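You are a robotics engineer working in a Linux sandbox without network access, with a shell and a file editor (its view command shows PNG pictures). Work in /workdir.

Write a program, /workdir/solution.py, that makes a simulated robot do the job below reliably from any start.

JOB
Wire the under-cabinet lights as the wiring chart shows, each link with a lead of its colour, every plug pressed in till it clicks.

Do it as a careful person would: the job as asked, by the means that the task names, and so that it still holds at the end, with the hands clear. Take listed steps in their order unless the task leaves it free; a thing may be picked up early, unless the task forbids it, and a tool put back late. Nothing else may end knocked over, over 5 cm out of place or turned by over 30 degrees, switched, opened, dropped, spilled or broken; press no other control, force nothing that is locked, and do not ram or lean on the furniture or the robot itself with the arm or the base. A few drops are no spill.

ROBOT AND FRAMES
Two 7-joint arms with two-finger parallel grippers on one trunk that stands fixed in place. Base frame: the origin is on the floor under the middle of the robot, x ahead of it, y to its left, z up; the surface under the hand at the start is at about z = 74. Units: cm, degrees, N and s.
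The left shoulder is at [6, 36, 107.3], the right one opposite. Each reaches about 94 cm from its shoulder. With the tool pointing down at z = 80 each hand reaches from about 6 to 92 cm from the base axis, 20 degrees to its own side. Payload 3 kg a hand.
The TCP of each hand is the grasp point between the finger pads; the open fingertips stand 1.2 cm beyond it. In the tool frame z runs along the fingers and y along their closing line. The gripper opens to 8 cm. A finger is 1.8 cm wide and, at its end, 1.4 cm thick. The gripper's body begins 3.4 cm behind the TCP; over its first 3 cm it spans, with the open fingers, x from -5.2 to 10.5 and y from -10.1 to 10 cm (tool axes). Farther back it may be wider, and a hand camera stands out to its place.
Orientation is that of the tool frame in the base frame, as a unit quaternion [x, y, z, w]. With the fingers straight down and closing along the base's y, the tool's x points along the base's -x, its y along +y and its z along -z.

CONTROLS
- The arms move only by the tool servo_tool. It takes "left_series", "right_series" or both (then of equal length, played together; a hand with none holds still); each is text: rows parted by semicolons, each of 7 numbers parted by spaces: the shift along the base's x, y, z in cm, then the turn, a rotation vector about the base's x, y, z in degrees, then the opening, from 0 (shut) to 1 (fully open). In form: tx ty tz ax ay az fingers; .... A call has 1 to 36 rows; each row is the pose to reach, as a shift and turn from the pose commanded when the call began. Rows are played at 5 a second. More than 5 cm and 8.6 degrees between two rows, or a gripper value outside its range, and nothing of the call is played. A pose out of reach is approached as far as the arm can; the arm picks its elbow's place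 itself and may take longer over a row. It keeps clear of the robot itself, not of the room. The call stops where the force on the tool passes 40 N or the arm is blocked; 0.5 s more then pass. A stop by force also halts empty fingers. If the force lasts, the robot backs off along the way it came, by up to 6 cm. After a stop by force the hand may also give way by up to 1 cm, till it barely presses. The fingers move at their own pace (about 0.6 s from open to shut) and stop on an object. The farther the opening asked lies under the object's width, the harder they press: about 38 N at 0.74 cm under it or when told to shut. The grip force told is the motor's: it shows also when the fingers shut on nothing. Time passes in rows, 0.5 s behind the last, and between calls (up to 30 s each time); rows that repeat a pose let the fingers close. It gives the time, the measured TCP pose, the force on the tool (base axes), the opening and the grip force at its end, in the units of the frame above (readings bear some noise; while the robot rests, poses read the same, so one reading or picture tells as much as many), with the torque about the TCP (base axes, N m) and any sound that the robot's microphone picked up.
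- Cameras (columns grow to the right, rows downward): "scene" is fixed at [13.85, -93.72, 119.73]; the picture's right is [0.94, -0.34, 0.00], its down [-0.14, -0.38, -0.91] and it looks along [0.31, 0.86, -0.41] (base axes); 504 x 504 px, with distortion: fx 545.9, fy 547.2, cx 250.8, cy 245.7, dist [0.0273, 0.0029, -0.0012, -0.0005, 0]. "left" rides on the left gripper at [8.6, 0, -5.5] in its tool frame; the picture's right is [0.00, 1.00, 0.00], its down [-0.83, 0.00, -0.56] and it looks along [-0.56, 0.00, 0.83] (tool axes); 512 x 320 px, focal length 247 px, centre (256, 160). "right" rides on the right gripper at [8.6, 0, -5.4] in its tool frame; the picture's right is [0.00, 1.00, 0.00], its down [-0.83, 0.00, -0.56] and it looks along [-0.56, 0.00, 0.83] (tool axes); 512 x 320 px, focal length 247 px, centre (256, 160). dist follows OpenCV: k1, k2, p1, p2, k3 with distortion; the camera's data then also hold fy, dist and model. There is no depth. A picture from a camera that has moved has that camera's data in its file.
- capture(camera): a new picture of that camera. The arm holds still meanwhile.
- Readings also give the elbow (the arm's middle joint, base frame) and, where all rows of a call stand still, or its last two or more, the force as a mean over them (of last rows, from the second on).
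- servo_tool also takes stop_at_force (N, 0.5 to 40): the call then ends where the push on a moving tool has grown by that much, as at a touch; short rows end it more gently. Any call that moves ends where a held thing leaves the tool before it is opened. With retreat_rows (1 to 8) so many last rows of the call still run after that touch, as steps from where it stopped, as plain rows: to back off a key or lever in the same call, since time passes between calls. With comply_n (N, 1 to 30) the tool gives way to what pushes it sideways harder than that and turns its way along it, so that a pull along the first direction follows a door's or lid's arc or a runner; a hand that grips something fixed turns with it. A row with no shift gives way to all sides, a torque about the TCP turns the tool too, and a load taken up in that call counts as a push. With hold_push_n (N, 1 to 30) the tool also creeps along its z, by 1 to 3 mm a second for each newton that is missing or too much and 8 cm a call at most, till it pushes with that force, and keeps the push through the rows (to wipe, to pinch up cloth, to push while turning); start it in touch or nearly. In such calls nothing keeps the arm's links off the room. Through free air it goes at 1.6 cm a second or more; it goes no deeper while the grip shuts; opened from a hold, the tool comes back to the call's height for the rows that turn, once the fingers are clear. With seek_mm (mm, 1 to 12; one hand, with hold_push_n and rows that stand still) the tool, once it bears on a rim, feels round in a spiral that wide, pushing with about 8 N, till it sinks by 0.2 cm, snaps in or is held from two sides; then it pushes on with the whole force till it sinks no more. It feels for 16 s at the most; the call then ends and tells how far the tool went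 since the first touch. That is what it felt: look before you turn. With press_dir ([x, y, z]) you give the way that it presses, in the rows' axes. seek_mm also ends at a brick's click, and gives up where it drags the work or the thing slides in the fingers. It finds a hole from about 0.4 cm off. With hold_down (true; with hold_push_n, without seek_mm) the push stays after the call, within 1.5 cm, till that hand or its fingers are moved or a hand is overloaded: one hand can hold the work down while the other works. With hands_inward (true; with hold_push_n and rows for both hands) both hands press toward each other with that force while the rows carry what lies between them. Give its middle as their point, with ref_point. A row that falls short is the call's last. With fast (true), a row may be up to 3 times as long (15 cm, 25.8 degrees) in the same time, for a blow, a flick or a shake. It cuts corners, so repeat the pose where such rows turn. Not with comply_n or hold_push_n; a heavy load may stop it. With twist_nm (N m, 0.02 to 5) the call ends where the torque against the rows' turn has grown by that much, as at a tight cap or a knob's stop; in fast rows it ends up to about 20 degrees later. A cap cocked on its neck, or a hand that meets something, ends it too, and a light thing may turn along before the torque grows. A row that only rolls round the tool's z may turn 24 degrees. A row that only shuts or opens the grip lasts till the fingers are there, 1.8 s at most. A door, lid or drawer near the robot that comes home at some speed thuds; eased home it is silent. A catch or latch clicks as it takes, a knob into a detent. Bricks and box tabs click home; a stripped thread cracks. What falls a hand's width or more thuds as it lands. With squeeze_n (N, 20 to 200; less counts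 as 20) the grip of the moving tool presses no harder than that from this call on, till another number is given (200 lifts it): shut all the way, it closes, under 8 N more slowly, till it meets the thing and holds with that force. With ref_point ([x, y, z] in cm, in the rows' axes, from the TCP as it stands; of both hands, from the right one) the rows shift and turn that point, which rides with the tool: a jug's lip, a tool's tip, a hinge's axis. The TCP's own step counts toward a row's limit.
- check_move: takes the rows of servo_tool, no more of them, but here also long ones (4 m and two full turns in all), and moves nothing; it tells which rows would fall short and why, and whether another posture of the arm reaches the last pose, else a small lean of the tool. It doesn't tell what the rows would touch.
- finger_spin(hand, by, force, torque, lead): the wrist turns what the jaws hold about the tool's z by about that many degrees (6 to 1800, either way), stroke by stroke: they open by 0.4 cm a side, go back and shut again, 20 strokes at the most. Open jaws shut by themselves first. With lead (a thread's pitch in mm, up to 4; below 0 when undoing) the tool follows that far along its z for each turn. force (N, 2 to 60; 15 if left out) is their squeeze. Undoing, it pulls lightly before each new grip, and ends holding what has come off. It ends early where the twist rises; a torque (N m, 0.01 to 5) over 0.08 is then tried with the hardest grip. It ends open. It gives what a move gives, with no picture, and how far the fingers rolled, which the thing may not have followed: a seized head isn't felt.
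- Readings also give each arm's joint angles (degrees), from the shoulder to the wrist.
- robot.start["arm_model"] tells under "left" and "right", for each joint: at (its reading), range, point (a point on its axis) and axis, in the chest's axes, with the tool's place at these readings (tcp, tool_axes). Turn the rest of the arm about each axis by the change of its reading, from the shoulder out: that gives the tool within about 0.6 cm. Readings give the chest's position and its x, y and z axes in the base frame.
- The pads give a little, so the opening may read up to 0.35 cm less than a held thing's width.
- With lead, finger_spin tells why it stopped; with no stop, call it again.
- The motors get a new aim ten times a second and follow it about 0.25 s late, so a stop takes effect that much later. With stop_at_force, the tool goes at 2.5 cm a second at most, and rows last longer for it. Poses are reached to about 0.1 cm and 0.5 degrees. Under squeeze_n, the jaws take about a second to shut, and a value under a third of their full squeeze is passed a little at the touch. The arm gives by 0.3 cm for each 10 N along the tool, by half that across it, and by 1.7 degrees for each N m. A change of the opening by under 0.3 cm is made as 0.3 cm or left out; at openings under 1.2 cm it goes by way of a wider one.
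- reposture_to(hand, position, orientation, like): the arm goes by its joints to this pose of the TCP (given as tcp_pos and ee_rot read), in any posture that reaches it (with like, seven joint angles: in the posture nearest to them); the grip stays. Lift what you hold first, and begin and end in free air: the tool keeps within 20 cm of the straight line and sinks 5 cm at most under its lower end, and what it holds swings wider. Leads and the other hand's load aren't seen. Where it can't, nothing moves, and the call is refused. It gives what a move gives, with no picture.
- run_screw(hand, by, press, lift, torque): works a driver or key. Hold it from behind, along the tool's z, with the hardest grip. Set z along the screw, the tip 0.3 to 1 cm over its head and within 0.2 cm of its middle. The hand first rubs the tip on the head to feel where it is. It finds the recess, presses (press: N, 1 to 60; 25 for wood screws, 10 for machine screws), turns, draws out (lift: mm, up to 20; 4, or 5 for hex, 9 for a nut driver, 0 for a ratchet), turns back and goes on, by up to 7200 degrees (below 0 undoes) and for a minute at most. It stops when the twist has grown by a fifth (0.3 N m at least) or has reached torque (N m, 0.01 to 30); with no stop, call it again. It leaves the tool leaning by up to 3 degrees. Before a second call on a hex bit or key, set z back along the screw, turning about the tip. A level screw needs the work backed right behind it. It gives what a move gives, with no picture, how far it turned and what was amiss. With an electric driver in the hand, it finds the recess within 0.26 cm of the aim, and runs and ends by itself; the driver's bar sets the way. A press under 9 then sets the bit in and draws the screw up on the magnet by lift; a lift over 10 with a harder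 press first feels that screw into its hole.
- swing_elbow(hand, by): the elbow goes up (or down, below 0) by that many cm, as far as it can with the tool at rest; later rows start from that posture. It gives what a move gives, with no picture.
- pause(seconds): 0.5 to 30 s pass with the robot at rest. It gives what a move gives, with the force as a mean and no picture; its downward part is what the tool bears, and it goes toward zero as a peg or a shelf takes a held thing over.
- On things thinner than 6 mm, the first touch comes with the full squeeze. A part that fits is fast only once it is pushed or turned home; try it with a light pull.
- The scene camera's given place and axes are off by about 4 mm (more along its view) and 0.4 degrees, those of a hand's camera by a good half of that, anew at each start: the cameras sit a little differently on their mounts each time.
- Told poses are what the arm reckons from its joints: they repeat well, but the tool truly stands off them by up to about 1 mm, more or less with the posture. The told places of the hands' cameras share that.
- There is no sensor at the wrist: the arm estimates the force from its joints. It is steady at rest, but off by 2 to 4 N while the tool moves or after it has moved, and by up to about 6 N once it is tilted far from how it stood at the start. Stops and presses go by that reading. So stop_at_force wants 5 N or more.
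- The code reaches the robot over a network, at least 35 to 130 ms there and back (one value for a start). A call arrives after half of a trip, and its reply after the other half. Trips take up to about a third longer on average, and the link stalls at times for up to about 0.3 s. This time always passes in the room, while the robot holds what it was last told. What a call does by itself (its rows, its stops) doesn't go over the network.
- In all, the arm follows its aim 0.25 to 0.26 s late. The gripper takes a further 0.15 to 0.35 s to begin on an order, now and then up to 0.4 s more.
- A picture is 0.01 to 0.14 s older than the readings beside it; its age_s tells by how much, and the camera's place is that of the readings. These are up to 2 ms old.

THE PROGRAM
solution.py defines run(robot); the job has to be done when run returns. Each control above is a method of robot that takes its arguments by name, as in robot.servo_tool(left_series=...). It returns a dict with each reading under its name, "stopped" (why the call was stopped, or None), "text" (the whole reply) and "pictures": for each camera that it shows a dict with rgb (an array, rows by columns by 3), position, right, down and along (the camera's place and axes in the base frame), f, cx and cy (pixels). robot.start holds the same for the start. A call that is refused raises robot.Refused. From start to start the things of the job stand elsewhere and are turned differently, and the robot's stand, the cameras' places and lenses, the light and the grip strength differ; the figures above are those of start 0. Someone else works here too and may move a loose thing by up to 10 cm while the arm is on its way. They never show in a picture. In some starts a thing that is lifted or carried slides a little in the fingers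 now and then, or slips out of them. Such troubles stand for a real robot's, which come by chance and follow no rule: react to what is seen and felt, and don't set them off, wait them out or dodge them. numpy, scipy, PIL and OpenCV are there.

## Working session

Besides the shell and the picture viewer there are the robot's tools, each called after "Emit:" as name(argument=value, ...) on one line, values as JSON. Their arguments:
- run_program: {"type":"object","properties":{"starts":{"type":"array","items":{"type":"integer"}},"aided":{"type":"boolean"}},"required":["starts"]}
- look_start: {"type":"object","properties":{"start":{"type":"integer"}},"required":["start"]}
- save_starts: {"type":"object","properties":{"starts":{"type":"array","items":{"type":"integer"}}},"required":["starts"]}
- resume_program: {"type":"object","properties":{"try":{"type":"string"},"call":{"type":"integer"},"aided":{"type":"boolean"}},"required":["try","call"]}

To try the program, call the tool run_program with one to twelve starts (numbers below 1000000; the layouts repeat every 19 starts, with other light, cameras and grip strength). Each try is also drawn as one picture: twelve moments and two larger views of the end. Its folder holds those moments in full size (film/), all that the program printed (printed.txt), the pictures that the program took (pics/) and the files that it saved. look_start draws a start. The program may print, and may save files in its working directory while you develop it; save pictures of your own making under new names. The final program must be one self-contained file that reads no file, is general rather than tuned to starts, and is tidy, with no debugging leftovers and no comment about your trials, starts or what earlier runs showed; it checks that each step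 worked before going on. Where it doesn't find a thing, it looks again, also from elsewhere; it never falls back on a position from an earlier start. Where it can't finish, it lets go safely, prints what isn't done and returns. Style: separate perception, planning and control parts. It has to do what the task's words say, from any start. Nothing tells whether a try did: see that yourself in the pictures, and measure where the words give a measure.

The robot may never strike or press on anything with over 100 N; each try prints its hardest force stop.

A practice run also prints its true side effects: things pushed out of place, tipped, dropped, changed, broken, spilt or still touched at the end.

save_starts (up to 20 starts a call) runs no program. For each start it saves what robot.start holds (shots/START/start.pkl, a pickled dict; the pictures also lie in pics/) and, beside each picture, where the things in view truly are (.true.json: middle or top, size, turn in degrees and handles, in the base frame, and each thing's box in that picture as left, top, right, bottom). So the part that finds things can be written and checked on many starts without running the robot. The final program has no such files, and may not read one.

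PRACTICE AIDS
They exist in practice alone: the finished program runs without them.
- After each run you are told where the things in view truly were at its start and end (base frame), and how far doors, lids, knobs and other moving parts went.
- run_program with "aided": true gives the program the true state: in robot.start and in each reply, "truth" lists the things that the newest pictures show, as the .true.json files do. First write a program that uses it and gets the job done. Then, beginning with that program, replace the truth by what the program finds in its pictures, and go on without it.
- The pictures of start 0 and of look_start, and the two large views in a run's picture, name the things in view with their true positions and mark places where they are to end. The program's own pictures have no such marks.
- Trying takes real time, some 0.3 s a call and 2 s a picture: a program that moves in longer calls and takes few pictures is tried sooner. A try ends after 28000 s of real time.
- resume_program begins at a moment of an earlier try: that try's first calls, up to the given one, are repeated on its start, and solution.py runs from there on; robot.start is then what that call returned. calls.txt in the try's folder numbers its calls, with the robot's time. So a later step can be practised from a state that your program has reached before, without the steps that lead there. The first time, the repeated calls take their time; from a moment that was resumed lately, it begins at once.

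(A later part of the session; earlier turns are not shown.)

```bash
cd /workdir && cat dev/p1_percept.py
```

```text
# ======================================================================================================
# Perception
# ======================================================================================================

def ramp(values, low, high):
    return np.clip((values - low) / (high - low), 0.0, 1.0)


WOOD = np.array([0.19, 0.28])       # the table's redness and yellowness in neutral light


class View:
    """A picture of a hand's camera. `mount` corrects the camera's place (cm) and axes (degrees)."""

    def __init__(self, picture, hand, tool_pose, width, mount):
        self.hand, self.mount, self.tool_pose, self.width = hand, mount, tool_pose, width
        self.told_origin = np.array(picture["position"], float)
        self.told_axes = np.array([picture["right"], picture["down"], picture["along"]], float).T
        self.focal, self.centre = picture["f"], np.array([picture["cx"], picture["cy"]])
        self.rgb = np.asarray(picture["rgb"])
        self.shape = self.rgb.shape[:2]
        self.free = ~self.cover([to_outer(tool_pose, box_corners(*box)) for box in finger_boxes(width)], 11)
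        self.features = self._features()
        self.maps = {}

    def _features(self):
        """Brightness, redness and yellowness as logarithms, each less that of the wooden table."""
        log = np.log(cv2.GaussianBlur(self.rgb.astype(np.float32), (0, 0), 0.6) + 10)
        features = np.dstack([log.mean(2), log[..., 0] - log[..., 1], log[..., 1] - log[..., 2]])
        samples = features[self.free][::7]
        wood = np.r_[np.median(samples[:, 0]), WOOD]
        for reach in (0.12, 0.07, 0.05):
            near = samples[np.linalg.norm(samples[:, 1:] - wood[1:], axis=1) < reach]
            wood = np.median(near, axis=0) if len(near) > 200 else wood
        return (features - wood).astype(np.float32)

    def camera(self, mount=None):
        mount = self.mount if mount is None else mount
        axes = self.told_axes @ Rotation.from_rotvec(mount[3:], degrees=True).as_matrix()
        return self.told_origin + self.told_axes @ mount[:3], axes

    def project(self, points, camera=None):
        """Pixel indices (column, row) of points, and their depths."""
        origin, axes = camera or self.camera()
        local = (np.asarray(points) - origin) @ axes
        depth = np.maximum(local[..., 2], 0.5)
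        return self.centre - 0.5 + self.focal * local[..., :2] / depth[..., None], depth

    def cover(self, solids, margin):
        """The pixels that convex solids, given by their corners, cover."""
        mask = np.zeros(self.shape, np.uint8)
        for corners in solids:
            pixels, depth = self.project(corners)
            if depth.max() > 0.5:
                cv2.fillConvexPoly(mask, cv2.convexHull(np.round(pixels).astype(np.int32)), 1)
        return cv2.dilate(mask, np.ones((margin, margin), np.uint8)) > 0

    def sample(self, image, points, usable=None):
        """Values of an image at points, and whether each could be seen."""
        pixels, _ = self.project(points)
        column, row = np.round(pixels[..., 0]).astype(int), np.round(pixels[..., 1]).astype(int)
        inside = (column >= 0) & (column < self.shape[1]) & (row >= 0) & (row < self.shape[0])
        column, row = np.where(inside, column, 0), np.where(inside, row, 0)
        return image[row, column], inside & (self.free if usable is None else usable)[row, column]

    def colour_map(self, colour, board):
        """How much each pixel looks like a lead of this colour, and the pixels where that tells something."""
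        if colour not in self.maps:
            light, red, yellow = np.moveaxis(self.features, 2, 0)
            grey = -self.features[..., 1:] @ WOOD / (WOOD @ WOOD)
            neutral = ramp(-grey, -2.2, -1.7) * ramp(-red, -0.1, 0.0)
            likeness = {
                "red": ramp(red, 0.15, 0.55) * ramp(-yellow, -0.25, -0.05),
                "blue": ramp(grey, 1.15, 2.7),
                "white": ramp(grey, 0.25, 0.75) * neutral * ramp(light, -0.25, 0.1),
                "black": neutral * np.maximum(ramp(grey, 0.2, 0.7) * ramp(-light, -0.2, 0.1), ramp(-light, 0.6, 1.0)),
            }[colour]
            alike = {"white": ("light", "mixed"), "black": ("dark", "mixed")}.get(colour, ())
            solids = [to_outer(board.pose, box_corners((box[0], box[2], PLATE[4]), (box[1], box[3], box[4])))
                      for box, shade in DEVICES if shade in alike]
            self.maps[colour] = likeness.astype(np.float32), self.free & ~self.cover(solids, 5)
        return self.maps[colour]


# ---------------------------------------------------------------------------------------- the board

def board_pattern():
    """Points of the board with the weights that their brightness and yellowness get in a match."""
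    points, weights = [], []
    for (x0, x1, y0, y1, top), shade in DEVICES[:-1]:
        if shade != "mixed":
            for x, y in itertools.product((x0 + 0.7, x1 - 0.7), np.linspace(y0 + 0.6, y1 - 0.6, 6)):
                points.append((x, y, top))
                weights.append((1.0 if shade == "light" else -2.5, -1.0))
    for y in np.linspace(-39, 39, 30):
        points += [(0.4, y, PLATE[4]), (8.7, y, PLATE[4]), (-1.2, y, 0.0)]
        weights += [(0.0, 2.0), (0.0, 1.0), (0.0, -1.0)]
    for x, y in itertools.product((2.0, 4.0), (23.6, 10.0, -11.3, -25.1, 39.0, -38.5)):
        points.append((x, y, PLATE[4]))
        weights.append((0.0, 3.0))
    return np.array(points), np.array(weights)


def find_board(views):
    """The board's rough pose, by matching its pattern of light, dark and orange parts; None if not seen."""
    cell, pad = 0.4, 115
    points, weights = board_pattern()
    xs, ys = np.arange(30, 85, cell), np.arange(-40, 40, cell)
    wide = np.meshgrid(xs[0] + cell * np.arange(-pad, len(xs) + pad),
                       ys[0] + cell * np.arange(-pad, len(ys) + pad), indexing="ij")
    layers = {}
    for height in np.unique(points[:, 2]):
        grid = np.dstack([*wide, np.full_like(wide[0], TABLE_Z + height)])
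        total, count = 0.0, 0.0
        for view in views:
            values, seen = view.sample(view.features[..., ::2], grid)
            total, count = total + np.clip(values, -0.6, 0.6) * seen[..., None], count + seen[..., None]
        layers[height] = total / np.maximum(count, 1)
    best = (0.0, None)
    for yaw in np.arange(-20, 20.1, 0.8):
        match = np.zeros((len(xs), len(ys)))
        cells = pad + np.round(points @ turn("z", yaw).T / cell).astype(int)
        for (i, j, _), height, weight in zip(cells, points[:, 2], weights):
            match += layers[height][i:i + len(xs), j:j + len(ys)] @ weight
        i, j = np.unravel_index(match.argmax(), match.shape)
        best = max(best, (match[i, j], (xs[i], ys[j], TABLE_Z, yaw)), key=lambda item: item[0])
    return Board(*best[1]) if best[0] > 0.12 * np.abs(weights).sum() else None


HOLE_CELL = 0.05
HOLE_GRID = np.dstack([*np.mgrid[-70:71, -70:71] * HOLE_CELL, np.zeros((141, 141))])


def hole_map(view, guess):
    """How much each point of a level grid around a guessed socket looks like its dark hole; None if not in view."""
    pixels, depth = view.project(guess + HOLE_GRID)
    if depth[70, 70] > 42 or not view.sample(view.free, guess + HOLE_GRID[55:86:5, 55:86:5])[1].all():
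        return None
    pixels = pixels.astype(np.float32)
    patch = cv2.remap(np.exp(view.features[..., 0]), pixels[..., 0], pixels[..., 1], cv2.INTER_CUBIC,
                      borderMode=cv2.BORDER_REPLICATE)
    surround = cv2.morphologyEx(patch, cv2.MORPH_CLOSE, cv2.getStructuringElement(cv2.MORPH_ELLIPSE, (25, 25)))
    return cv2.GaussianBlur(1 - patch / surround, (0, 0), 3.0)


def find_hole(view, guess, reach):
    """The pixel of a socket's hole near a guessed point, or None."""
    dark, distance = hole_map(view, guess), np.linalg.norm(HOLE_GRID, axis=2)
    if dark is None:
        return None
    peak = np.unravel_index(np.where(distance < reach, dark, -1).argmax(), dark.shape)
    if dark[peak] < 0.2 or distance[peak] > reach - 2 * HOLE_CELL:
        return None
    mass = np.maximum(dark - 0.6 * dark[peak], 0) * (np.linalg.norm(HOLE_GRID - HOLE_GRID[peak], axis=2) < 0.5)
    return view.project(guess + np.tensordot(mass, HOLE_GRID, 2) / mass.sum())[0]


def align_board(board, views):
    """The pose near a rough one at which all sockets together best meet dark holes; print beside them does not."""
    maps = {name: [hole_map(view, board.socket(name)) for view in views] for name in PLAIN_SOCKETS}
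    maps = {name: cv2.GaussianBlur(np.mean([dark for dark in darks if dark is not None] or [HOLE_GRID[..., 2]], axis=0),
                                   (0, 0), 2.0) for name, darks in maps.items()}
    best = (-1.0, board)
    for yaw in np.arange(-3.5, 3.6, 0.25):
        turned = Board(*board.place + [0, 0, 0, yaw])
        match = sum(ndimage.shift(dark, (board.socket(name) - turned.socket(name))[:2] / HOLE_CELL, order=0)
                    for name, dark in maps.items())
        peak = np.unravel_index(match.argmax(), match.shape)
        best = max(best, (match[peak], Board(*turned.place + np.r_[HOLE_GRID[peak], 0])), key=lambda item: item[0])
    return best[1]


def refine_board(board, views, mounts):
    """Fit the board's pose and the cameras' mounts to the holes seen. None, where they do not bear the fit out."""
    spread = np.array([5, 5, 0.03, 5] + 2 * [0.15, 0.15, 0.15, 0.2, 0.2, 0.2])
    prior = np.r_[board.place[:2], TABLE_Z, board.place[3], np.zeros(12)]
    for mount in mounts.values():
        mount[:] = 0.0
    board = align_board(board, views)
    for reach in (0.8, 0.6):
        holes = [(view, name, find_hole(view, board.socket(name), reach)) for view in views for name in PLAIN_SOCKETS]
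        holes = [hole for hole in holes if hole[2] is not None]
        if len(holes) < 8:
            return None

        def misfit(values):
            trial, mount = Board(*values[:4]), dict(zip(HANDS, values[4:].reshape(2, 6)))
            return np.array([view.project(trial.socket(name), view.camera(mount[view.hand]))[0] - pixel
                             for view, name, pixel in holes]) / 0.8

        fit = least_squares(lambda values: np.r_[misfit(values).ravel(), (values - prior) / spread],
                            np.r_[board.place, mounts["left"], mounts["right"]], loss="soft_l1", x_scale=spread)
        board = Board(*fit.x[:4])
        mounts["left"][:], mounts["right"][:] = fit.x[4:].reshape(2, 6)
    agreeing = [name for (_, name, _), error in zip(holes, misfit(fit.x)) if np.linalg.norm(error) < 2.5]
    in_view = sum(hole_map(view, board.socket(name)) is not None for view in views for name in PLAIN_SOCKETS)
    note("board", board.place, len(agreeing), in_view, mounts)
    return board if len(set(agreeing)) >= 6 and len(agreeing) > 0.7 * in_view else None


# ---------------------------------------------------------------------------------------- the plugs

# Probes around a plug's outline: (back from the tip, sideways), in groups with a weight each.
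PROBES = (
    (0.75, [(back, side) for back in (1.4, 2.3, 3.2) for side in (-0.4, 0.0, 0.4)]),
    (0.25, [(back, 0.0) for back in (4.0, 4.5, 5.0, 5.5)]),
    (-0.45, [(back, side) for back in (1.5, 2.3, 3.1) for side in (-1.2, 1.2)]),
    (-0.30, [(0.3, -0.6), (0.3, 0.6), (-0.5, 0.0), (-0.9, 0.0)]),
    (-0.25, [(back, side) for back in (4.6, 5.2) for side in (-0.75, 0.75)]),
)


def plug_scores(views, board, colour, centres, axes):
    """How well plugs at these poses agree with the pictures, up to 1, and from how many views they are seen."""
    total, count = 0.0, 0.0
    for view in views:
        likeness, usable = view.colour_map(colour, board)
        sideways = unit(np.cross(axes, centres - view.camera()[0]))
        score, share = 0.0, None
        for weight, probes in PROBES:
            back, side = np.array(probes).T[..., None]
            points = centres[..., None, :] + (BODY_MIDDLE - back) * axes[..., None, :] + side * sideways[..., None, :]
            values, seen = view.sample(likeness, points, usable)
            score = score + weight * ((values * seen).sum(-1) + 0.02) / (seen.sum(-1) + 0.06)
            share = seen.mean(-1) ** 2 if share is None else share
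        total, count = total + score * share, count + share
    return total / np.maximum(count, 0.8), count


def ring(radius, back):
    angles = np.arange(8) * np.pi / 4
    return np.c_[radius * np.cos(angles), radius * np.sin(angles), np.full(8, -back)]


# A plug's parts in its own frame: the corners of a convex core, and how far the part stands out around it.
BODY_PART = (box_corners((-0.45, -0.45, -BODY_END + 0.2), (0.45, 0.45, -PIN_END - 0.2)), BODY_HALF - 0.45)
RELIEF_PART = (np.r_[ring(0.42, BODY_END), ring(0.27, RELIEF_END)], 0.0)
PIN_PART = (np.array([(0.0, 0.0, -0.25), (0.0, 0.0, -PIN_END)]), 0.3)


def outline_distance(view, camera, pixels, frame, part):
    """Signed distance (pixels) from the outline of a plug's part."""
    corners, depth = view.project(to_outer(frame, part[0]), camera)
    corners = corners[cv2.convexHull(corners.astype(np.float32), returnPoints=False)[:, 0]]
    edges, offsets = np.roll(corners, -1, axis=0) - corners, pixels[:, None] - corners
    share = np.clip((offsets * edges).sum(-1) / np.maximum((edges ** 2).sum(-1), 1e-9), 0, 1)
    distance = np.sqrt(((offsets - share[..., None] * edges) ** 2).sum(-1).min(1))
    inside = (edges[:, 0] * offsets[..., 1] - edges[:, 1] * offsets[..., 0] > 0).all(1)
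    return np.where(inside, -distance, distance) - part[1] * view.focal / depth.mean()


def coloured_distance(view, camera, pixels, frame):
    return np.minimum(*(outline_distance(view, camera, pixels, frame, part) for part in (BODY_PART, RELIEF_PART)))


def outline_patch(view, board, colour, frame, band):
    """The telling pixels within a band (cm) of a plug's outline, with their likeness to its colour."""
    likeness, usable = view.colour_map(colour, board)
    (middle, end), depth = view.project(to_outer(frame, [(0, 0, -BODY_MIDDLE), (0, 0, -RELIEF_END + 0.3)]))
    scale, camera = view.focal / depth[0], view.camera()
    span = np.arange(-int(3.2 * scale), int(3.2 * scale) + 1, 1 + int(scale // 18))
    pixels = np.dstack(np.meshgrid(span + int(middle[0]), span + int(middle[1]))).reshape(-1, 2)
    pixels = pixels[((pixels >= 0) & (pixels < view.shape[::-1])).all(1)]
    distance = coloured_distance(view, camera, pixels, frame)
    on_pin = (outline_distance(view, camera, pixels, frame, PIN_PART) < 0.1 * scale) & (distance > -0.1 * scale)
    on_cord = (pixels - end) @ (end - middle) > 0
    pixels = pixels[(np.abs(distance) < band * scale) & ~on_pin & ~on_cord & usable[pixels[:, 1], pixels[:, 0]]]
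    return view, camera, pixels, likeness[pixels[:, 1], pixels[:, 0]]


def refine_plug(views, board, plug, lying):
    """Fit a plug's outline to the pictures; a lying plug is kept flat on the table."""
    if lying:
        plug = plug.with_pose(np.r_[plug.centre[:2], board.place[2] + BODY_HALF], unit(plug.axis * [1, 1, 0]), 0.0)
    free = np.array([1, 1, not lying, not lying, 1, not lying])
    spread = np.array([1.5, 1.5, 1.5, 0.6, 0.6, 2.0, 0.15])

    def moved(values):
        moves = values[:6] * free
        axis = unit(plug.axis + moves[3:5] @ np.array(across(plug.axis)))
        return plug.with_pose(plug.centre + moves[:3], axis, np.degrees(moves[5]))

    def misfit(values):
        frame = moved(values).frame()
        return np.concatenate([values / spread] + [
            0.5 - 0.5 * np.tanh((coloured_distance(view, camera, pixels, frame) - values[6]) / softness) - likeness
            for view, camera, pixels, likeness in patches])

    for band, softness in ((0.8, 2.5), (0.5, 1.5), (0.35, 1.2)):
        patches = [outline_patch(view, board, plug.colour, plug.frame(), band) for view in views]
        patches = [patch for patch in patches if len(patch[2]) > 30]
        if not patches:
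            return Plug(plug.colour, plug.centre, plug.axis, score=0.0)
        starts = [np.array([0, 0, 0, 0, 0, roll, 0]) + 1e-3 for roll in np.radians([0, -15, 15, -30, 30, 45])]
        start = min(starts, key=lambda values: (misfit(values) ** 2).sum())
        plug = moved(least_squares(misfit, start, x_scale=0.1 * spread, max_nfev=10, ftol=1e-3).x)
    plug.score = float(plug_scores(views, board, plug.colour, plug.centre, plug.axis)[0])
    return plug


def sphere_directions(count):
    k = np.arange(count) + 0.5
    height, angle = 1 - 2 * k / count, k * np.pi * (3 - np.sqrt(5))
    return np.c_[np.sqrt(1 - height ** 2)[:, None] * np.c_[np.cos(angle), np.sin(angle)], height]


def find_plugs(views, board, colour, low, high, lying):
    """The plugs of a colour within a box, best first. With `lying`, only those flat on the table."""
    cell = 0.3
    heights = [board.place[2] + BODY_HALF] if lying else np.arange(low[2], high[2], cell)
    grid = np.stack(np.meshgrid(np.arange(low[0], high[0], cell), np.arange(low[1], high[1], cell), heights,
                                indexing="ij"), -1).astype(np.float32)
    total, count = 0.0, 0.0
    for view in views:
        likeness, usable = view.colour_map(colour, board)
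        scale = view.focal / np.linalg.norm(view.camera()[0] - (np.add(low, high) / 2))
        blobs = cv2.GaussianBlur(likeness, (0, 0), 0.36 * scale) - 0.6 * cv2.GaussianBlur(likeness, (0, 0), 1.5 * scale)
        values, seen = view.sample(blobs, grid, usable)
        total, count = total + values * seen, count + seen
    least_views = 1 if lying else 2
    thickness = total / np.maximum(count, 1) * (count >= least_views) + 0.01 * count
    peaks = (thickness == ndimage.maximum_filter(thickness, 5)) & (thickness > 0.4)
    if lying:
        angles = np.radians(np.arange(0, 360, 10))
        axes = np.c_[np.cos(angles), np.sin(angles), np.zeros_like(angles)]
    else:
        axes = sphere_directions(300)
    guesses = []
    for peak in grid[peaks][np.argsort(-thickness[peaks])[:60]]:
        centres = peak + np.multiply.outer([-0.8, -0.4, 0.0, 0.4, 0.8], axes)
        scores, _ = plug_scores(views, board, colour, centres, np.broadcast_to(axes, centres.shape))
        i, j = np.unravel_index(scores.argmax(), scores.shape)
        guesses.append(Plug(colour, centres[i, j], axes[j], score=scores[i, j]))
    plugs, random = [], np.random.default_rng(0)
    level = np.array([1, 1, not lying])
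    for plug in sorted(guesses, key=lambda plug: -plug.score)[:24]:
        for spread in (0.3, 0.15):
            centres = plug.centre + np.r_[[np.zeros(3)], random.normal(0, spread, (200, 3)) * level]
            axes = unit(plug.axis + np.r_[[np.zeros(3)], random.normal(0, 0.4 * spread, (200, 3)) * level])
            scores, seen_from = plug_scores(views, board, colour, centres, axes)
            best = np.argsort(-scores)[:6]
            plug = Plug(colour, centres[best].mean(0), unit(axes[best].mean(0)), score=scores[best].mean())
        if plug.score > 0.55 and seen_from[best[0]] > least_views - 0.6:
            plugs.append(plug)
    return distinct(plugs)


def distinct(plugs):
    """The plugs, best first, without those that take up the room of a better one."""
    kept = []
    for plug in sorted(plugs, key=lambda plug: -plug.score):
        if all(np.linalg.norm(plug.centre - other.at([1.5, 2.3, 3.3, 4.5]), axis=1).min() > 1.1 for other in kept):
            kept.append(plug)
    return kept


def trace_cord(views, board, plug):
    """Points 1 cm apart along the cord that leaves a plug: the smooth run that best agrees with the pictures."""
    maps = [(view, *view.colour_map(plug.colour, board)) for view in views]
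    maps = [(view, cv2.GaussianBlur(likeness, (0, 0), 1.3) - 0.7 * cv2.GaussianBlur(likeness, (0, 0), 9.0), usable)
            for view, likeness, usable in maps]
    bends = np.concatenate([np.zeros((1, 2)), ring(0.15, 0)[:, :2], ring(0.32, 0)[:, :2], ring(0.55, 0)[:, :2]])
    runs, headings, scores = plug.at([RELIEF_END])[None], -plug.axis[None], np.zeros(1)
    for _ in range(20):
        headings = unit(headings[:, None] + bends @ np.stack(across(headings), 1)).reshape(-1, 3)
        runs = np.repeat(runs, len(bends), axis=0)
        headings[:, 2] = np.maximum(headings[:, 2], board.place[2] + CORD_RADIUS - runs[:, -1, 2])
        headings = unit(headings)
        points = runs[:, -1] + headings
        values, seen = np.array([view.sample(ridges, points, usable) for view, ridges, usable in maps]).swapaxes(0, 1)
        scores = ((scores[:, None] - 0.5 * (bends ** 2).sum(1)).ravel() - 0.01 * (points[:, 2] - board.place[2])
                  + (values * seen).sum(0) / (seen.sum(0) + 0.5))
        order = np.argsort(-scores)[:6000]
        _, firsts = np.unique(np.round(np.c_[points, headings][order] / 0.3), axis=0, return_index=True)
        kept = order[np.sort(firsts)[:600]]
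        runs, headings, scores = np.concatenate([runs, points[:, None]], 1)[kept], headings[kept], scores[kept]
    return runs[0]


def is_missing(views, board, plug):
    """Whether the pictures show that a plug is not at its place."""
    values = []
    for view in views:
        likeness, usable = view.colour_map(plug.colour, board)
        sideways = unit(np.cross(plug.axis, plug.centre - view.camera()[0]))
        points = plug.at(np.arange(1.6, RELIEF_END, 0.3))[:, None] + np.multiply.outer([-0.25, 0.0, 0.25], sideways)
        samples, seen = view.sample(likeness, points, usable)
        values += list(samples.max(1)[seen.all(1)])
    return len(values) >= 5 and np.mean(values) < 0.55


def credit(plug):
    """How far a plug that was found is to be believed; high in the air it is more likely a bend of a cord."""
    return plug.score - 0.02 * (plug.centre[2] - TABLE_Z)


def hangs_on(views, board, plug, seated):
    """Whether a plug belongs to a seated one: its cord rises toward that one, or is seen to run there."""
    top = seated.at(RELIEF_END)
    return (plug.axis[2] < -0.2 and np.linalg.norm(plug.at(RELIEF_END + 8) - top) < 15
            or plug.score > 0.8 and np.linalg.norm(trace_cord(views, board, plug) - top, axis=1).min() < 5.5)


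def oddness(one, other):
    """How unlike the two ends of a lead at rest, side by side and parallel, two plugs are."""
    return (abs(one.gap(other) - PLUG_SPACING) + abs((other.centre - one.centre) @ one.axis)
            + 4 * np.linalg.norm(other.axis - one.axis))


def pair_up(plugs):
    """The pairs of plugs that look like the two ends of one lead."""
    pairs = [pair for pair in itertools.combinations(plugs, 2) if pair[0].colour == pair[1].colour]
    leads = []
    for pair in sorted(pairs, key=lambda pair: oddness(*pair) - 6 * (pair[0].score + pair[1].score)):
        if oddness(*pair) < 6 and not any(plug in lead for lead in leads for plug in pair):
            leads.append(pair)
    return leads
```

```bash
cd /workdir && for d in runs/04[1-4]_*; do echo == $d; cat $d/trace.txt | cut -c1-900; done; cat tmp/t61.py; cat tmp/t53.py; cat dev/hook.py; cat dev/rec.py
```

```text
== runs/041_start150
left [[-0.71, -0.71, -0.04, 50.16], [-0.63, 0.65, -0.42, 4.77], [0.32, -0.28, -0.91, 85.25], [0.0, 0.0, 0.0, 1.0]] 7.99 [0.5, -1.4, -0.6]
  1 capture left #0
[([63.9, 3.3, 79.9], -160.0, 2), ([53.1, 3.8, 75.6], 134.0, 51), ([56.9, 8.7, 74.6], -119.0, 90), ([55.1, 4.3, 74.6], -115.0, 90), ([52.1, -25.6, 74.6], -78.0, 90), ([53.1, -30.0, 74.6], -77.0, 90)]
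== runs/042_start150
left [[-0.71, -0.71, -0.04, 52.92], [-0.63, 0.65, -0.43, 4.04], [0.33, -0.28, -0.9, 76.79], [0.0, 0.0, 0.0, 1.0]] 1.22 [1.2, -0.6, -0.1]
  1 capture left #0
    near [52.7, 3.2, 75.4] yaw 138.0 tilt 66 in tool [ 0.22 -0.01  1.62]
    near [55.2, 4.3, 74.6] yaw -117.0 tilt 90 in tool [-2.5  -0.83  1.77]
[([63.9, 3.3, 79.9], -160.0, 2), ([52.7, 3.2, 75.4], 138.0, 66), ([56.9, 8.7, 74.6], -119.0, 90), ([55.2, 4.3, 74.6], -117.0, 90), ([52.1, -25.6, 74.6], -78.0, 90), ([53.1, -30.0, 74.6], -77.0, 90)]
== runs/043_start147
right [[-0.3, -0.9, 0.33, 43.78], [-0.93, 0.21, -0.29, -11.83], [0.19, -0.39, -0.9, 84.65], [0.0, 0.0, 0.0, 1.0]] 8.01 [0.5, 1.3, 0.9]
  1 capture right #0
[([48.0, -10.4, 75.7], -42.0, 49), ([53.9, -7.4, 79.8], -20.0, 1), ([53.9, -11.6, 79.8], 138.0, 1), ([61.9, -16.0, 79.2], 91.0, 0), ([46.8, -37.3, 74.6], -90.0, 90), ([46.8, -41.8, 74.6], -90.0, 90)]
== runs/044_start147
right [[-0.3, -0.89, 0.34, 47.52], [-0.93, 0.2, -0.3, -10.07], [0.21, -0.4, -0.89, 76.66], [0.0, 0.0, 0.0, 1.0]] 1.23 [-1.4, 1.9, 0.5]
  1 capture right #0
    near [48.0, -10.6, 75.3] yaw -152.0 tilt 74 in tool [0.07 0.02 1.53]
[([48.0, -10.6, 75.3], -152.0, 74), ([53.9, -7.4, 79.8], -20.0, 1), ([53.9, -11.6, 79.8], 138.0, 1)]
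import glob,re,sys,pickle
exec(open('dev/p0_model.py').read()); np.set_printoptions(precision=2,suppress=True,linewidth=200)
R=[]
for f in sorted(sum((glob.glob(f'runs/{p}_*/trace.txt') for p in sys.argv[1:]),[])):
    for s in open(f).read().split('=====')[1:]:
      link=eval(re.match(r' (\(.*?\))',s)[1]); teth='\nfree' in s.split('\ntransfer')[0]
      for part in s.split('\ntransfer')[1:]:
        m=re.match(r' (\w+) (\S+) slant (\S+) offset (\S+)',part); sl,off=float(m[3]),float(m[4])
        if 'seek_mm' not in part: continue
        pre=part[:part.index('seek_mm')]
        if "stop_at_force': 8" not in pre: continue
        calls=re.split(r'\n  (?=\d+ )',pre[pre.index("stop_at_force': 8"):])[1:-1]
        a=np.radians(sl); nom=-off*np.array([np.cos(a),0,-np.sin(a)])+0.7*np.array([np.sin(a),0,np.cos(a)])
        obs=[]
        for c in calls:
            N=[(np.array(list(map(float,q[1].split()))),int(q[0])) for q in re.findall(r'tilt (\d+) in tool \[(.*?)\]',c)]
            obs.append(min(N,key=lambda n:np.linalg.norm(n[0]-nom)) if N else None)
        if not obs or obs[-1] is None or obs[0] is None: continue
        cap=re.findall(r'capture \w+ #(\d+)',pre); post=part[part.index('seek_mm'):]
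        sb=re.search(r'SETBACK (.*)',post)
        R.append(dict(run=f.split('/')[1],link=link,teth=teth,slant=sl,off=off,nom=nom,obs=obs,cap=int(cap[-1]) if 'capture' in calls[-1] else None,seeks=post.count('seek_mm'),sb=sb and sb[1][:30],hand=m[1]))
print(len(R)); pickle.dump(R,open('tmp/held.pkl','wb'))
for r in R:
    d=[None if o is None else (o[0]-r['nom'])[::2] for o in r['obs']]
    if np.linalg.norm(d[-1])>0.42 or r['obs'][-1][1]>9 or r['seeks']>1: print(r['run'],r['link'][2] if r['teth'] else r['link'][1],'T' if r['teth'] else 'L',r['slant'],r['off'],*[x for x in d[:-1] if x is not None],'tilt',r['obs'][-1][1],'seeks',r['seeks'],r['sb'] or '')
import glob,re,sys,collections
import numpy as np
R=[]
for f in sorted(sum((glob.glob(f'runs/{p}_*/trace.txt') for p in sys.argv[1:]),[])):
    steps=open(f).read().split('=====')[1:]
    for s in steps:
        link=eval(re.match(r' (\(.*?\))',s)[1]); m=re.search(r'\ntransfer (\w+) (\S+) slant (\S+) offset (\S+) droll (\S+)',s)
        if not m or 'RESEAT' in s or 'LAY OUT' in s: continue
        teth='\nfree' in s[:m.start()]
        t=re.search(r'\ntruth .*?tilt (\d+) \|',s); mine=re.search(r'mine az (\S+) tilt (\d+)',s)
        sb=re.search(r'SETBACK (.*)',s)
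        out=sb[1][:28] if sb else 'regrip%d'%s.count('\nregrip') if '\nregrip' in s else 'ok'
        R.append((teth,link[2] in('range IN','sink IN') and teth,int(m[3]),abs(float(m[4])),float(m[2]),out,f[5:17],link[2],mine and mine.groups(),m[5]))
D=collections.defaultdict(collections.Counter)
for r in R: D[r[:4]][r[5]]+=1
for k in sorted(D): print(k,dict(D[k]))
print()
for r in R:
    if r[0] and (r[2]<0 or r[4]>5 or not r[5].startswith(('ok','regrip'))): print(r[1:])
_run=run
def run(robot):
    global note,note_truth,dev_view,dev_scene
    np.set_printoptions(precision=2,suppress=True,linewidth=250)
    rec=Rec(robot); note=rec.note
    def note_truth(p):
        T=[t for t in (rec.truth or []) if 'plug' in t['name']]
        if T:
            t=min(T,key=lambda t:np.linalg.norm(p.at(2.4)-t['centre']))
            note('truth',t['name'],t['centre'],'yaw',t.get('yaw'),'tilt',t.get('tilt'),'| err',p.at(2.4)-t['centre'],'mine az %.0f tilt %.0f'%(np.degrees(np.arctan2(p.axis[1],p.axis[0])),np.degrees(np.arccos(-p.axis[2]))))
    def dev_view(rig,h): rig.view(h)
    def dev_scene(rig): rig.call('capture',camera='scene')
    try: _run(rec)
    except Exception:
        import traceback; note(traceback.format_exc()); print(traceback.format_exc()[-600:])
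    finally: rec.save()
# ---- development recorder (never part of the final program)
import pickle as _pk, time as _tm
class Rec:
    def __init__(s,robot):
        s._r=robot; s.start=robot.start; s.Refused=robot.Refused; s.log=[]; s.f=open('trace.txt','w'); s.t0=_tm.time(); s.truth=robot.start.get('truth'); s.n=0; s.st={k:v for k,v in robot.start.items() if k not in('pictures','text','arm_model')}
    def note(s,*a): print(*a,file=s.f,flush=True)
    def __getattr__(s,name):
        fn=getattr(s._r,name)
        def call(**kw):
            short={k:(('%d rows'%(v.count(';')+1)) if k.endswith('_series') else (np.round(v,1).tolist() if isinstance(v,list) else v)) for k,v in kw.items()}
            try: o=fn(**kw)
            except s.Refused as e:
                s.note('  REFUSED',name,short,e); raise
            s.n+=1; s.st.update({k:v for k,v in o.items() if k not in('pictures','text','truth')})
            h=kw.get('hand') or kw.get('camera') or ('left' if 'left_series' in kw else 'right')
            if o.get('truth'): s.truth=o['truth']
            extra=[l for l in o['text'].split('\n') if l.startswith(('heard','the ')) or name=='check_move']
            if name=='check_move': s.note('  %d'%s.n,name,short,o['text'][:300].replace('\n',' | '))
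            elif name=='capture': s.note('  %d'%s.n,name,h,'#%d'%len(s.log))
            else: s.note('  %d'%s.n,name,short,'t=%.0f/%.0f'%(o['time_s'],_tm.time()-s.t0),o.get(h+'_tcp_pos'),'w',o.get(h+'_gripper_width'),'F',o.get(h+'_contact_force'),'q',np.round(o.get(h+'_joint angles',[0])).astype(int).tolist(),'STOP '+o['stopped'] if o.get('stopped') else '',*extra)
            if o.get('truth') and name!='check_move':
                R=Rotation.from_quat(s.st[h+'_ee_rot']).as_matrix() if h!='scene' else None
                for t in o['truth']:
                    if R is not None and 'plug' in t['name'] and np.linalg.norm(np.array(t['centre'])-s.st[h+'_tcp_pos'])<5:
                        e=(np.array(t['centre'])-s.st[h+'_tcp_pos'])@R; ti,ya=np.radians([t.get('tilt',0),t.get('yaw',0)+90])
                        a=np.array([np.sin(ti)*np.cos(ya),np.sin(ti)*np.sin(ya),-np.cos(ti)])@R
                        s.note('    near',t['centre'],'yaw',t.get('yaw'),'tilt',t.get('tilt'),'in tool',e.round(2))
            if name=='capture':
                p=dict(o['pictures'][kw['camera']]); 
                s.log.append((str(s.n),kw['camera'],p,dict(s.st,truth=o.get('truth'))))
            return o
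        return call
    def save(s):
        for e in s.log:
            if not isinstance(e[2]['rgb'],bytes): e[2]['rgb']=cv2.imencode('.png',np.asarray(e[2]['rgb']))[1].tobytes()
        _pk.dump(s.log,open('log.pkl','wb'))
```

```bash
cd /workdir && ls runs | sed 's/_start.*//' | uniq -c | tr '\n' ' '; echo; python tmp/t53.py 03 2>&1 | cut -c1-220 | head -60; python tmp/t61.py 03 | cut -c1-200
```

```text
      1 002       1 003       1 004       1 005       1 006      10 007       1 008       1 009       6 010       8 011       1 012       1 013       1 014      12 015       1 016       1 017       1 018       1 019       1 020      12 021       1 022       1 023       1 024       1 025       1 026       1 027      12 028       1 029       1 030      12 031       1 032       1 033       6 034       1 035      12 036      12 037       3 038       1 039       1 040       1 041       1 042       1 043       1 044 

0
```

```bash
cd /workdir && python tmp/t53.py 028 031 034 036 038 2>&1 | cut -c1-220 | head -70; python tmp/t61.py 021 028 031 034 036 038 | cut -c1-200
```

```text
(False, False, -75, 0.93) {'ok': 1, 'regrip1': 2}
(False, False, -65, 0.93) {'ok': 8, 'regrip1': 3}
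(False, False, -58, 0.93) {'ok': 34, 'regrip1': 28}
(False, False, 40, 0.93) {'ok': 71, 'the plug is no longer where ': 2, "something is in the fingers'": 3, 'regrip1': 56, 'regrip2': 4}
(False, False, 46, 0.93) {'ok': 18, 'regrip1': 9, 'regrip2': 1, 'the plug is no longer where ': 1}
(False, False, 55, 0.93) {'regrip1': 4, 'regrip2': 1}
(True, False, -72, 0.55) {'ok': 1, 'regrip1': 1}
(True, False, -72, 0.93) {'ok': 5, 'the fingers hold no plug': 1, 'regrip1': 2}
(True, False, 34, 0.93) {'the plug has slipped in the ': 1, 'ok': 2}
(True, False, 40, 0.93) {'regrip1': 1}
(True, False, 42, 0.93) {'ok': 34, 'regrip1': 16, 'regrip2': 4}
(True, False, 50, 0.93) {'regrip1': 37, 'ok': 41, 'regrip2': 3}
(True, True, -60, 0.55) {'the plug has slipped in the ': 1}
(True, True, -50, 0.55) {'ok': 1}
(True, True, -50, 0.93) {'the plug has slipped in the ': 1, 'the fingers hold no plug': 1}
(True, True, 34, 0.93) {'ok': 30, 'regrip1': 25, 'the plug is no longer where ': 1, 'the plug does not go home': 1, 'regrip2': 11, 'regrip3': 2, 'the right hand cannot rise': 1}
(True, True, 42, 0.93) {'regrip2': 4, 'regrip1': 2, 'ok': 1, 'regrip3': 1}
(True, True, 50, 0.93) {'regrip1': 11}

(False, -72, 0.93, 2.53, 'ok', '028_start100', 'dimmer IN', ('-133', '53'), '0')
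(False, -72, 0.55, 4.47, 'ok', '028_start101', 'dimmer IN', ('161', '57'), '45')
(True, 34, 0.93, 5.73, 'ok', '028_start102', 'sink IN', ('134', '51'), '90')
(True, -50, 0.93, 6.57, 'the plug has slipped in the ', '028_start104', 'sink IN', ('141', '52'), '90')
(True, 34, 0.93, 7.64, 'the plug is no longer where ', '028_start104', 'sink IN', ('106', '102'), '90')
(True, 34, 0.93, 2.07, 'the plug does not go home', '028_start105', 'range IN', ('-133', '53'), '180')
(False, -72, 0.93, 2.64, 'ok', '028_start105', 'dimmer IN', ('144', '53'), '0')
(False, -72, 0.93, 1.95, 'ok', '028_start110', 'hub IN', ('-134', '52'), '0')
(False, -72, 0.93, 2.65, 'ok', '028_start110', 'dimmer IN', ('142', '52'), '0')
(True, -50, 0.55, 7.62, 'ok', '028_start95/', 'sink IN', ('160', '41'), '30')
(False, -72, 0.93, 2.77, 'ok', '028_start97/', 'dimmer IN', ('-139', '51'), '0')
(False, 34, 0.93, 2.83, 'the plug has slipped in the ', '028_start99/', 'dimmer IN', ('-139', '50'), '180')
(True, -60, 0.55, 6.97, 'the plug has slipped in the ', '031_start114', 'sink IN', ('156', '42'), '30')
(False, -72, 0.93, 2.76, 'the fingers hold no plug', '031_start124', 'dimmer IN', ('125', '68'), '0')
(True, -50, 0.93, 9.67, 'the fingers hold no plug', '031_start128', 'sink IN', ('-66', '51'), '0')
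(True, 34, 0.93, 2.31, 'the right hand cannot rise', '034_start116', 'sink IN', ('-17', '4'), '0')
(False, -72, 0.93, 2.87, 'regrip1', '036_start136', 'dimmer IN', None, '0')
(False, -72, 0.55, 3.87, 'regrip1', '036_start139', 'dimmer IN', None, '30')
(False, -72, 0.93, 2.66, 'regrip1', '036_start143', 'dimmer IN', None, '0')
442
021_start76 range IN T 34.0 0.93 [-0.5   0.29] [-0.4   0.27] [-0.43  0.27] tilt 7 seeks 1 
021_start76 sink IN T 34.0 0.93 [0.33 0.23] [0.39 0.3 ] [0.41 0.25] tilt 4 seeks 1 
021_start79 range IN T 34.0 0.93 [-0.38  0.31] [-0.34  0.3 ] [-0.3   0.31] tilt 7 seeks 1 
021_start79 sink IN T 34.0 0.93 [-0.37  0.25] [-0.38  0.26] [-0.41  0.25] tilt 7 seeks 1 the plug does not go home
021_start79 hub 3 L -58.0 -0.93 [-0.08 -0.01] [-0.08  0.  ] [-0.1   0.02] [-0.15  0.09] tilt 1 seeks 2 
021_start80 range IN T 34.0 0.93 [-0.35  0.16] [-0.33  0.23] [-0.3   0.17] tilt 10 seeks 1 
021_start84 range IN T 34.0 0.93 [-0.15  0.05] [-0.16  0.02] [-0.18  0.04] tilt 10 seeks 1 
021_start86 range IN T 34.0 0.93 [-0.27  0.28] [-0.32  0.22] [-0.33  0.3 ] tilt 11 seeks 1 
021_start92 range IN T 34.0 0.93 [-0.11  0.47] [-0.11  0.39] [-0.12  0.46] tilt 9 seeks 1 
021_start92 sink IN T 34.0 0.93 [-0.06  0.26] [-0.09  0.23] [-0.11  0.25] tilt 11 seeks 1 
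021_start93 sink IN T 34.0 0.93 [ 0.41 -0.07] [ 0.48 -0.1 ] [ 0.42 -0.08] tilt 4 seeks 1 
028_start101 range IN T 34.0 0.93 [-0.28  0.12] [-0.34  0.09] [-0.23  0.14] tilt 13 seeks 1 
028_start101 driver OUT L -65.0 -0.93 [-0.4  0.1] [-0.39  0.14] [-0.4   0.11] [-0.41  0.19] tilt 0 seeks 1 
028_start102 range IN T 34.0 0.93 [-0.12  0.3 ] [-0.2  0.3] [-0.15  0.39] tilt 10 seeks 1 
028_start102 sink IN T 34.0 0.93 [0.92 0.4 ] [0.85 0.38] [0.95 0.36] tilt 1 seeks 1 
028_start103 range IN T 34.0 0.93 [-0.26  0.24] [-0.28  0.14] [-0.36  0.17] tilt 10 seeks 1 
028_start104 range IN T 34.0 0.93 [-0.27  0.27] [-0.32  0.27] [-0.38  0.27] tilt 7 seeks 1 
028_start104 sink IN T -50.0 -0.93 [-0.78  0.01] [-0.78 -0.02] [-0.75  0.03] tilt 6 seeks 2 the plug has slipped in the fi
028_start105 hub 2 L 40.0 0.93 [-0.25 -0.3 ] [-0.34 -0.28] [-0.39 -0.19] [-0.43 -0.18] tilt 3 seeks 1 
028_start105 range IN T 34.0 0.93 [-0.16  0.56] [-0.15  0.56] [-0.2   0.58] tilt 12 seeks 1 the plug does not go home
028_start105 nook IN T 50.0 0.93 [0.09 0.58] [0.   0.58] [0.07 0.64] tilt 11 seeks 1 
028_start110 range IN T 34.0 0.93 [-0.23  0.61] [-0.19  0.62] [-0.2   0.59] tilt 14 seeks 1 
028_start110 sink IN T 34.0 0.93 [0.59 0.15] [0.57 0.19] [0.57 0.17] tilt 4 seeks 1 
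028_start97 range IN T 34.0 0.93 [-0.46  0.43] [-0.45  0.46] [-0.43  0.36] tilt 8 seeks 1 
028_start98 sink IN T 34.0 0.93 [0.43 0.13] [0.41 0.15] [0.41 0.22] tilt 1 seeks 1 
028_start99 sink IN T 34.0 0.93 [-0.3   0.16] [-0.22  0.17] [-0.26  0.13] tilt 10 seeks 1 
031_start119 range IN T 42.0 0.93 [-0.06  0.08] [-0.07  0.1 ] [-0.09  0.08] tilt 11 seeks 1 
031_start119 sink IN T 34.0 0.93 [-0.36  0.21] [-0.39  0.28] [-0.35  0.28] tilt 8 seeks 1 
031_start121 range IN T 34.0 0.93 [-0.19  0.42] [-0.16  0.4 ] [-0.2   0.38] tilt 8 seeks 1 
031_start123 range IN T 34.0 0.93 [-0.13  0.35] [-0.04  0.27] [-0.03  0.33] tilt 11 seeks 1 
031_start124 range IN T 34.0 0.93 [-0.09  0.37] [-0.14  0.41] [-0.18  0.32] tilt 10 seeks 1 
031_start124 sink IN T 42.0 0.93 [0.07 0.06] [0.05 0.06] [0.16 0.09] tilt 11 seeks 1 
031_start125 range IN T 34.0 0.93 [-0.4   0.25] [-0.43  0.32] [-0.4   0.35] tilt 8 seeks 1 
031_start125 dimmer IN T 42.0 0.93 [0.01 0.23] [-0.05  0.19] [-0.08  0.17] tilt 10 seeks 1 
031_start126 range IN T 42.0 0.93 [0.13 0.08] [0.12 0.13] [0.1  0.15] tilt 11 seeks 1 
031_start127 range IN T 42.0 0.93 [ 0.02 -0.13] [ 0.04 -0.05] [ 0.02 -0.03] tilt 10 seeks 1 
031_start127 driver OUT L 46.0 0.93 [0.1  0.03] [0.11 0.07] [0.08 0.09] [0.1  0.06] tilt 1 seeks 3 
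031_start128 sink IN T 34.0 0.93 [-0.46  0.39] [-0.45  0.35] [-0.48  0.32] tilt 18 seeks 1 
031_start128 hub 3 L -58.0 -0.93 [-0.1   0.43] [-0.05  0.52] [-0.07  0.46] [-0.03  0.47] tilt 0 seeks 1 
031_start130 sink IN T 34.0 0.93 [-0.09 -0.05] [-0.11  0.06] [-0.14  0.03] tilt 10 seeks 1 
031_start131 range IN T 34.0 0.93 [-0.24  0.28] [-0.21  0.23] [-0.31  0.29] tilt 8 seeks 1 
031_start131 sink IN T 42.0 0.93 [0.   0.01] [ 0.02 -0.02] [-0.01  0.01] tilt 10 seeks 1 
031_start131 dimmer IN T 34.0 0.93 [-0.06  0.38] [-0.07  0.31] [-0.07  0.38] tilt 13 seeks 1 
034_start116 sink IN T 34.0 0.93 [-0.25 -0.37] [-0.24 -0.21] [-0.3  -0.32] tilt 1 seeks 1 the right hand cannot rise
034_start118 sink IN T 34.0 0.93 [0.36 0.4 ] [0.35 0.39] [0.3  0.37] tilt 3 seeks 1 
038_start147 hub 1 L -58.0 -0.93 [-0.17  0.1 ] [-0.11  0.15] [-0.1   0.11] [-0.08  0.17] tilt 0 seeks 3 
038_start148 sink IN T 34.0 0.93 [-0.37  0.25] [-0.37  0.31] [-0.34  0.26] tilt 6 seeks 1 
```

```bash
cd /workdir && grep -c REST runs/03[468]*/trace.txt; for f in runs/036*/trace.txt; do echo $f; grep -A40 -E "===== \('white', 'hub [12]'" $f >/dev/null; awk '/=====/{l=$0} /^transfer/{ if (l ~ /hub [12]/) print l, $2,$3,$4,$5,$8,$9,$10,$11,$12,$13,$14,$15,$16,$17,$18,$19,$20,$21,$22}' $f | awk 'NR%2==0' | cut -c1-200; done
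```

```text
runs/034_start114/trace.txt:2
runs/034_start115/trace.txt:2
runs/034_start116/trace.txt:2
runs/034_start117/trace.txt:2
runs/034_start118/trace.txt:2
runs/034_start120/trace.txt:2
runs/036_start132/trace.txt:0
runs/036_start133/trace.txt:0
runs/036_start134/trace.txt:0
runs/036_start135/trace.txt:0
runs/036_start136/trace.txt:0
runs/036_start137/trace.txt:0
runs/036_start138/trace.txt:0
runs/036_start139/trace.txt:0
runs/036_start140/trace.txt:0
runs/036_start141/trace.txt:0
runs/036_start142/trace.txt:0
runs/036_start143/trace.txt:0
runs/038_start147/trace.txt:0
runs/038_start148/trace.txt:0
runs/038_start150/trace.txt:0
runs/036_start132/trace.txt
===== ('white', 'hub 2', 'range IN') 0 left 1.96 slant 34 droll 180 grasp z [-0.09 -0.41 -0.91] end z [ 0.56 0. -0.83] 56 goal
===== ('white', 'hub 1', 'sink IN') 0 left 4.3 slant 42 droll 90 grasp z [ 0.11 0.49 -0.86] end z [ 0.55 -0.1 -0.83] 21
runs/036_start133/trace.txt
===== ('white', 'hub 2', 'range IN') 0 left 1.72 slant 34 droll 180 grasp z [ 0.16 0.19 -0.97] end z [ 0.56 0. -0.83] 66
===== ('white', 'hub 1', 'sink IN') 0 left 2.28 slant 34 droll 90 grasp z [-0.02 0.42 -0.91] end z [ 0.55 -0.1 -0.83] 38 goal
runs/036_start134/trace.txt
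===== ('white', 'hub 2', 'range IN') 0 right 1.8 slant 34 droll 180 grasp z [-0.1 -0.35 -0.93] end z [ 0.56 0. -0.83] 51 goal
===== ('white', 'hub 1', 'sink IN') 0 right 1.78 slant 34 droll 180 grasp z [ 0.19 0.09 -0.98] end z [ 0.55 -0.1 -0.83] 70
runs/036_start135/trace.txt
===== ('white', 'hub 2', 'range IN') 0 left 1.71 slant 34 droll 180 grasp z [ 0.27 -0.09 -0.96] end z [ 0.56 0. -0.83] 72
===== ('white', 'hub 1', 'sink IN') 0 right 2.8 slant 34 droll 90 grasp z [-0.03 0.46 -0.89] end z [ 0.55 -0.1 -0.83] 28 goal
runs/036_start136/trace.txt
===== ('white', 'hub 2', 'range IN') 0 right 2.84 slant 34 droll 90 grasp z [-0.01 0.5 -0.87] end z [ 0.56 0. -0.83] 35 goal
===== ('white', 'hub 1', 'sink IN') 0 left 2.64 slant 34 droll 90 grasp z [-0.12 0.35 -0.93] end z [ 0.55 -0.1 -0.83] 46 goal
runs/036_start137/trace.txt
===== ('white', 'hub 2', 'range IN') 0 right 3.01 slant 34 droll 180 grasp z [-0.07 0.5 -0.86] end z [ 0.56 0. -0.83] 28 goal
===== ('white', 'hub 1', 'sink IN') 0 right 1.88 slant 34 droll 180 grasp z [-0.24 0.27 -0.93] end z [ 0.55 -0.1 -0.83] 32 goal
runs/036_start138/trace.txt
===== ('white', 'hub 2', 'range IN') 0 left 3.79 slant 42 droll 90 grasp z [ 0.15 0.42 -0.89] end z [ 0.53 0.19 -0.83] 16
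===== ('white', 'hub 1', 'sink IN') 0 right 1.96 slant 34 droll 180 grasp z [-0.03 0.08 -1. ] end z [ 0.55 -0.1 -0.83] 79
runs/036_start139/trace.txt
===== ('white', 'hub 2', 'range IN') 0 left 2.89 slant 34 droll 90 grasp z [-0.08 0.5 -0.86] end z [ 0.56 0. -0.83] 58 goal
===== ('white', 'hub 1', 'sink IN') 0 right 2.84 slant 34 droll 90 grasp z [-0.08 0.49 -0.87] end z [ 0.55 -0.1 -0.83] 39 goal
runs/036_start140/trace.txt
===== ('white', 'hub 2', 'range IN') 0 left 1.71 slant 34 droll 180 grasp z [ 0.1 0.25 -0.96] end z [ 0.56 0. -0.83] 70
===== ('white', 'hub 1', 'sink IN') 0 right 2.14 slant 34 droll 90 grasp z [ 0.06 0.47 -0.88] end z [ 0.55 -0.1 -0.83] 62
runs/036_start141/trace.txt
===== ('white', 'hub 2', 'range IN') 0 left 2.3 slant 34 droll 180 grasp z [-0.05 0.44 -0.9 ] end z [ 0.55 0.1 -0.83] 43
===== ('white', 'hub 1', 'sink IN') 0 left 1.73 slant 34 droll 180 grasp z [ 0.1 0.1 -0.99] end z [ 0.55 -0.1 -0.83] 70
runs/036_start142/trace.txt
===== ('white', 'hub 2', 'range IN') 0 right 2.36 slant 34 droll 180 grasp z [-0.02 -0.44 -0.9 ] end z [ 0.56 0. -0.83] 35
===== ('white', 'hub 1', 'sink IN') 0 left 2.02 slant 34 droll 180 grasp z [ 0.12 -0.06 -0.99] end z [ 0.19 -0.53 -0.83] 69
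runs/036_start143/trace.txt
===== ('white', 'hub 2', 'range IN') 0 right 2.35 slant 34 droll 180 grasp z [-0.01 -0.49 -0.87] end z [ 0.56 0. -0.83] 64 goal
===== ('white', 'hub 1', 'sink IN') 0 left 2.61 slant 34 droll 90 grasp z [ 0.08 0.47 -0.88] end z [ 0.55 -0.1 -0.83] 29
```

```bash
cd /workdir && for s in 147 150 148 145 152 146; do echo == $s; cat runs/037_start$s/printed.txt | cut -c1-200; tail -1 runs/037_start$s/calls.txt | cut -c1-100; done; ls runs/037_start147 runs/037_start147/film; cat dev/vp.py; head -c 1500 runs/037_start147/calls.txt
```

```text
== 147
The white link needs another try: the fingers hold no plug.
The white link needs another try: the plug does not go home.
The white link needs another try: the right hand did not arrive: stopped in row 7 (right hand): the force on the tool passed its limit at 59 N (the readings are from after the stop); the commanded pos
The white link needs another try: the right hand did not arrive: stopped in row 6 (right hand): the force on the tool passed its limit at 58 N (the readings are from after the stop); the commanded pos
The white link needs another try: no loose white lead is to be seen.
The white link needs another try: no loose white lead is to be seen.
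The white link needs another try: no loose white lead is to be seen.
The white link needs another try: no loose white lead is to be seen.
The white link needs another try: no loose white lead is to be seen.
The white link needs another try: no loose white lead is to be seen.
The white link needs another try: no loose white lead is to be seen.
The white link needs another try: no loose white lead is to be seen.
The white link needs another try: no loose white lead is to be seen.
The white link needs another try: no loose white lead is to be seen.
The white link needs another try: no loose white lead is to be seen.
Not done: the white link between hub 3 and nook IN.
1460 3254.7 s reposture_to
== 150
The white link needs another try: the fingers hold no plug.
833 1944.5 s reposture_to
== 148
The white link needs another try: something is in the fingers' way.
The white link needs another try: something is in the fingers' way.
The white link needs another try: something is in the fingers' way.
510 1213.8 s reposture_to
== 145
368 878.4 s reposture_to
== 152
372 929.7 s reposture_to
== 146
368 886.4 s reposture_to
runs/037_start147:
calls.txt
film
film.png
pics
printed.txt
solution.py

runs/037_start147/film:
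00_0s.png
01_56s.png
02_123s.png
03_286s.png
04_474s.png
05_757s.png
06_1040s.png
07_1285s.png
08_1597s.png
09_2187s.png
10_2696s.png
11_3255s.png
# montage of a run's own pictures: python dev/vp.py RUN "[numbers]"|list cols scale
import sys,glob,os,cv2,numpy as np
fs=sorted(glob.glob(f'/workdir/runs/{sys.argv[1]}/pics/*.png'),key=lambda f:int(os.path.basename(f).split('_')[0]))
if sys.argv[2]=='list': print(' '.join(os.path.basename(f)[:-4].replace('_left','l').replace('_right','r') for f in fs[:int(sys.argv[3])])); sys.exit()
want=eval(sys.argv[2]); sc=float(sys.argv[4]); cols=int(sys.argv[3]); ims=[]
for f in fs:
    if int(os.path.basename(f).split('_')[0]) in want:
        im=cv2.resize(np.ascontiguousarray(cv2.imread(f)[::-1,::-1]),None,fx=sc,fy=sc,interpolation=cv2.INTER_AREA); cv2.putText(im,os.path.basename(f)[:-4],(4,im.shape[0]-6),0,0.5,(0,255,255),1); ims.append(im)
h,w=ims[0].shape[:2]; M=np.zeros(((len(ims)+cols-1)//cols*h,cols*w,3),np.uint8)
for k,i in enumerate(ims): M[k//cols*h:k//cols*h+h,k%cols*w:k%cols*w+w]=i
cv2.imwrite('/workdir/tmp/v.png',M)
1 3.0 s reposture_to
2 5.4 s reposture_to
3 5.5 s capture
4 10.1 s reposture_to
5 10.3 s check_move
6 11.7 s servo_tool
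7 11.9 s capture
8 13.8 s servo_tool
9 14.0 s capture
10 15.8 s servo_tool
11 16.0 s capture
12 18.0 s servo_tool
13 18.2 s capture
14 20.0 s servo_tool
15 20.2 s capture
16 21.9 s servo_tool
17 27.5 s reposture_to
18 31.0 s reposture_to
19 31.2 s check_move
20 32.6 s servo_tool
21 32.8 s capture
22 34.7 s servo_tool
23 34.8 s capture
24 36.7 s servo_tool
25 36.8 s capture
26 39.1 s servo_tool
27 39.2 s capture
28 41.1 s servo_tool
29 41.2 s capture
30 48.4 s servo_tool
31 51.5 s reposture_to
32 51.7 s check_move
33 56.0 s reposture_to
34 56.1 s check_move
35 58.0 s servo_tool
36 58.1 s capture
37 60.1 s servo_tool
38 62.1 s servo_tool
39 64.0 s servo_tool
40 65.6 s servo_tool
41 72.4 s servo_tool
42 75.3 s servo_tool
43 84.3 s servo_tool
44 86.2 s servo_tool
45 87.4 s servo_tool
46 89.2 s servo_tool
47 93.7 s servo_tool
48 95.7 s servo_tool
49 97.0 s servo_tool
50 98.8 s servo_tool
51 101.5 s servo_tool
52 103.8 s servo_tool
53 106.8 s servo_tool
54 115.0 s servo_tool
55 116.3 s servo_tool
56 118.8 s reposture_to
57 119.0 s check_move
58 120.7 s servo_tool
59 120.8 s capture
60 122.9 s servo_tool
61 123.0 s capture
62 125.1 s servo_tool
63 125.2 s capture
64 127.5 s servo_tool
65 127.6 s capture
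66 141.5 s servo_tool
67 142.8 s servo_tool
68 148.0 s reposture_to
69 148.2 s check_move
70 150.1 s servo_tool
71 150.2 s capture
72 153.7 s servo_tool
73 155.5 s 
```

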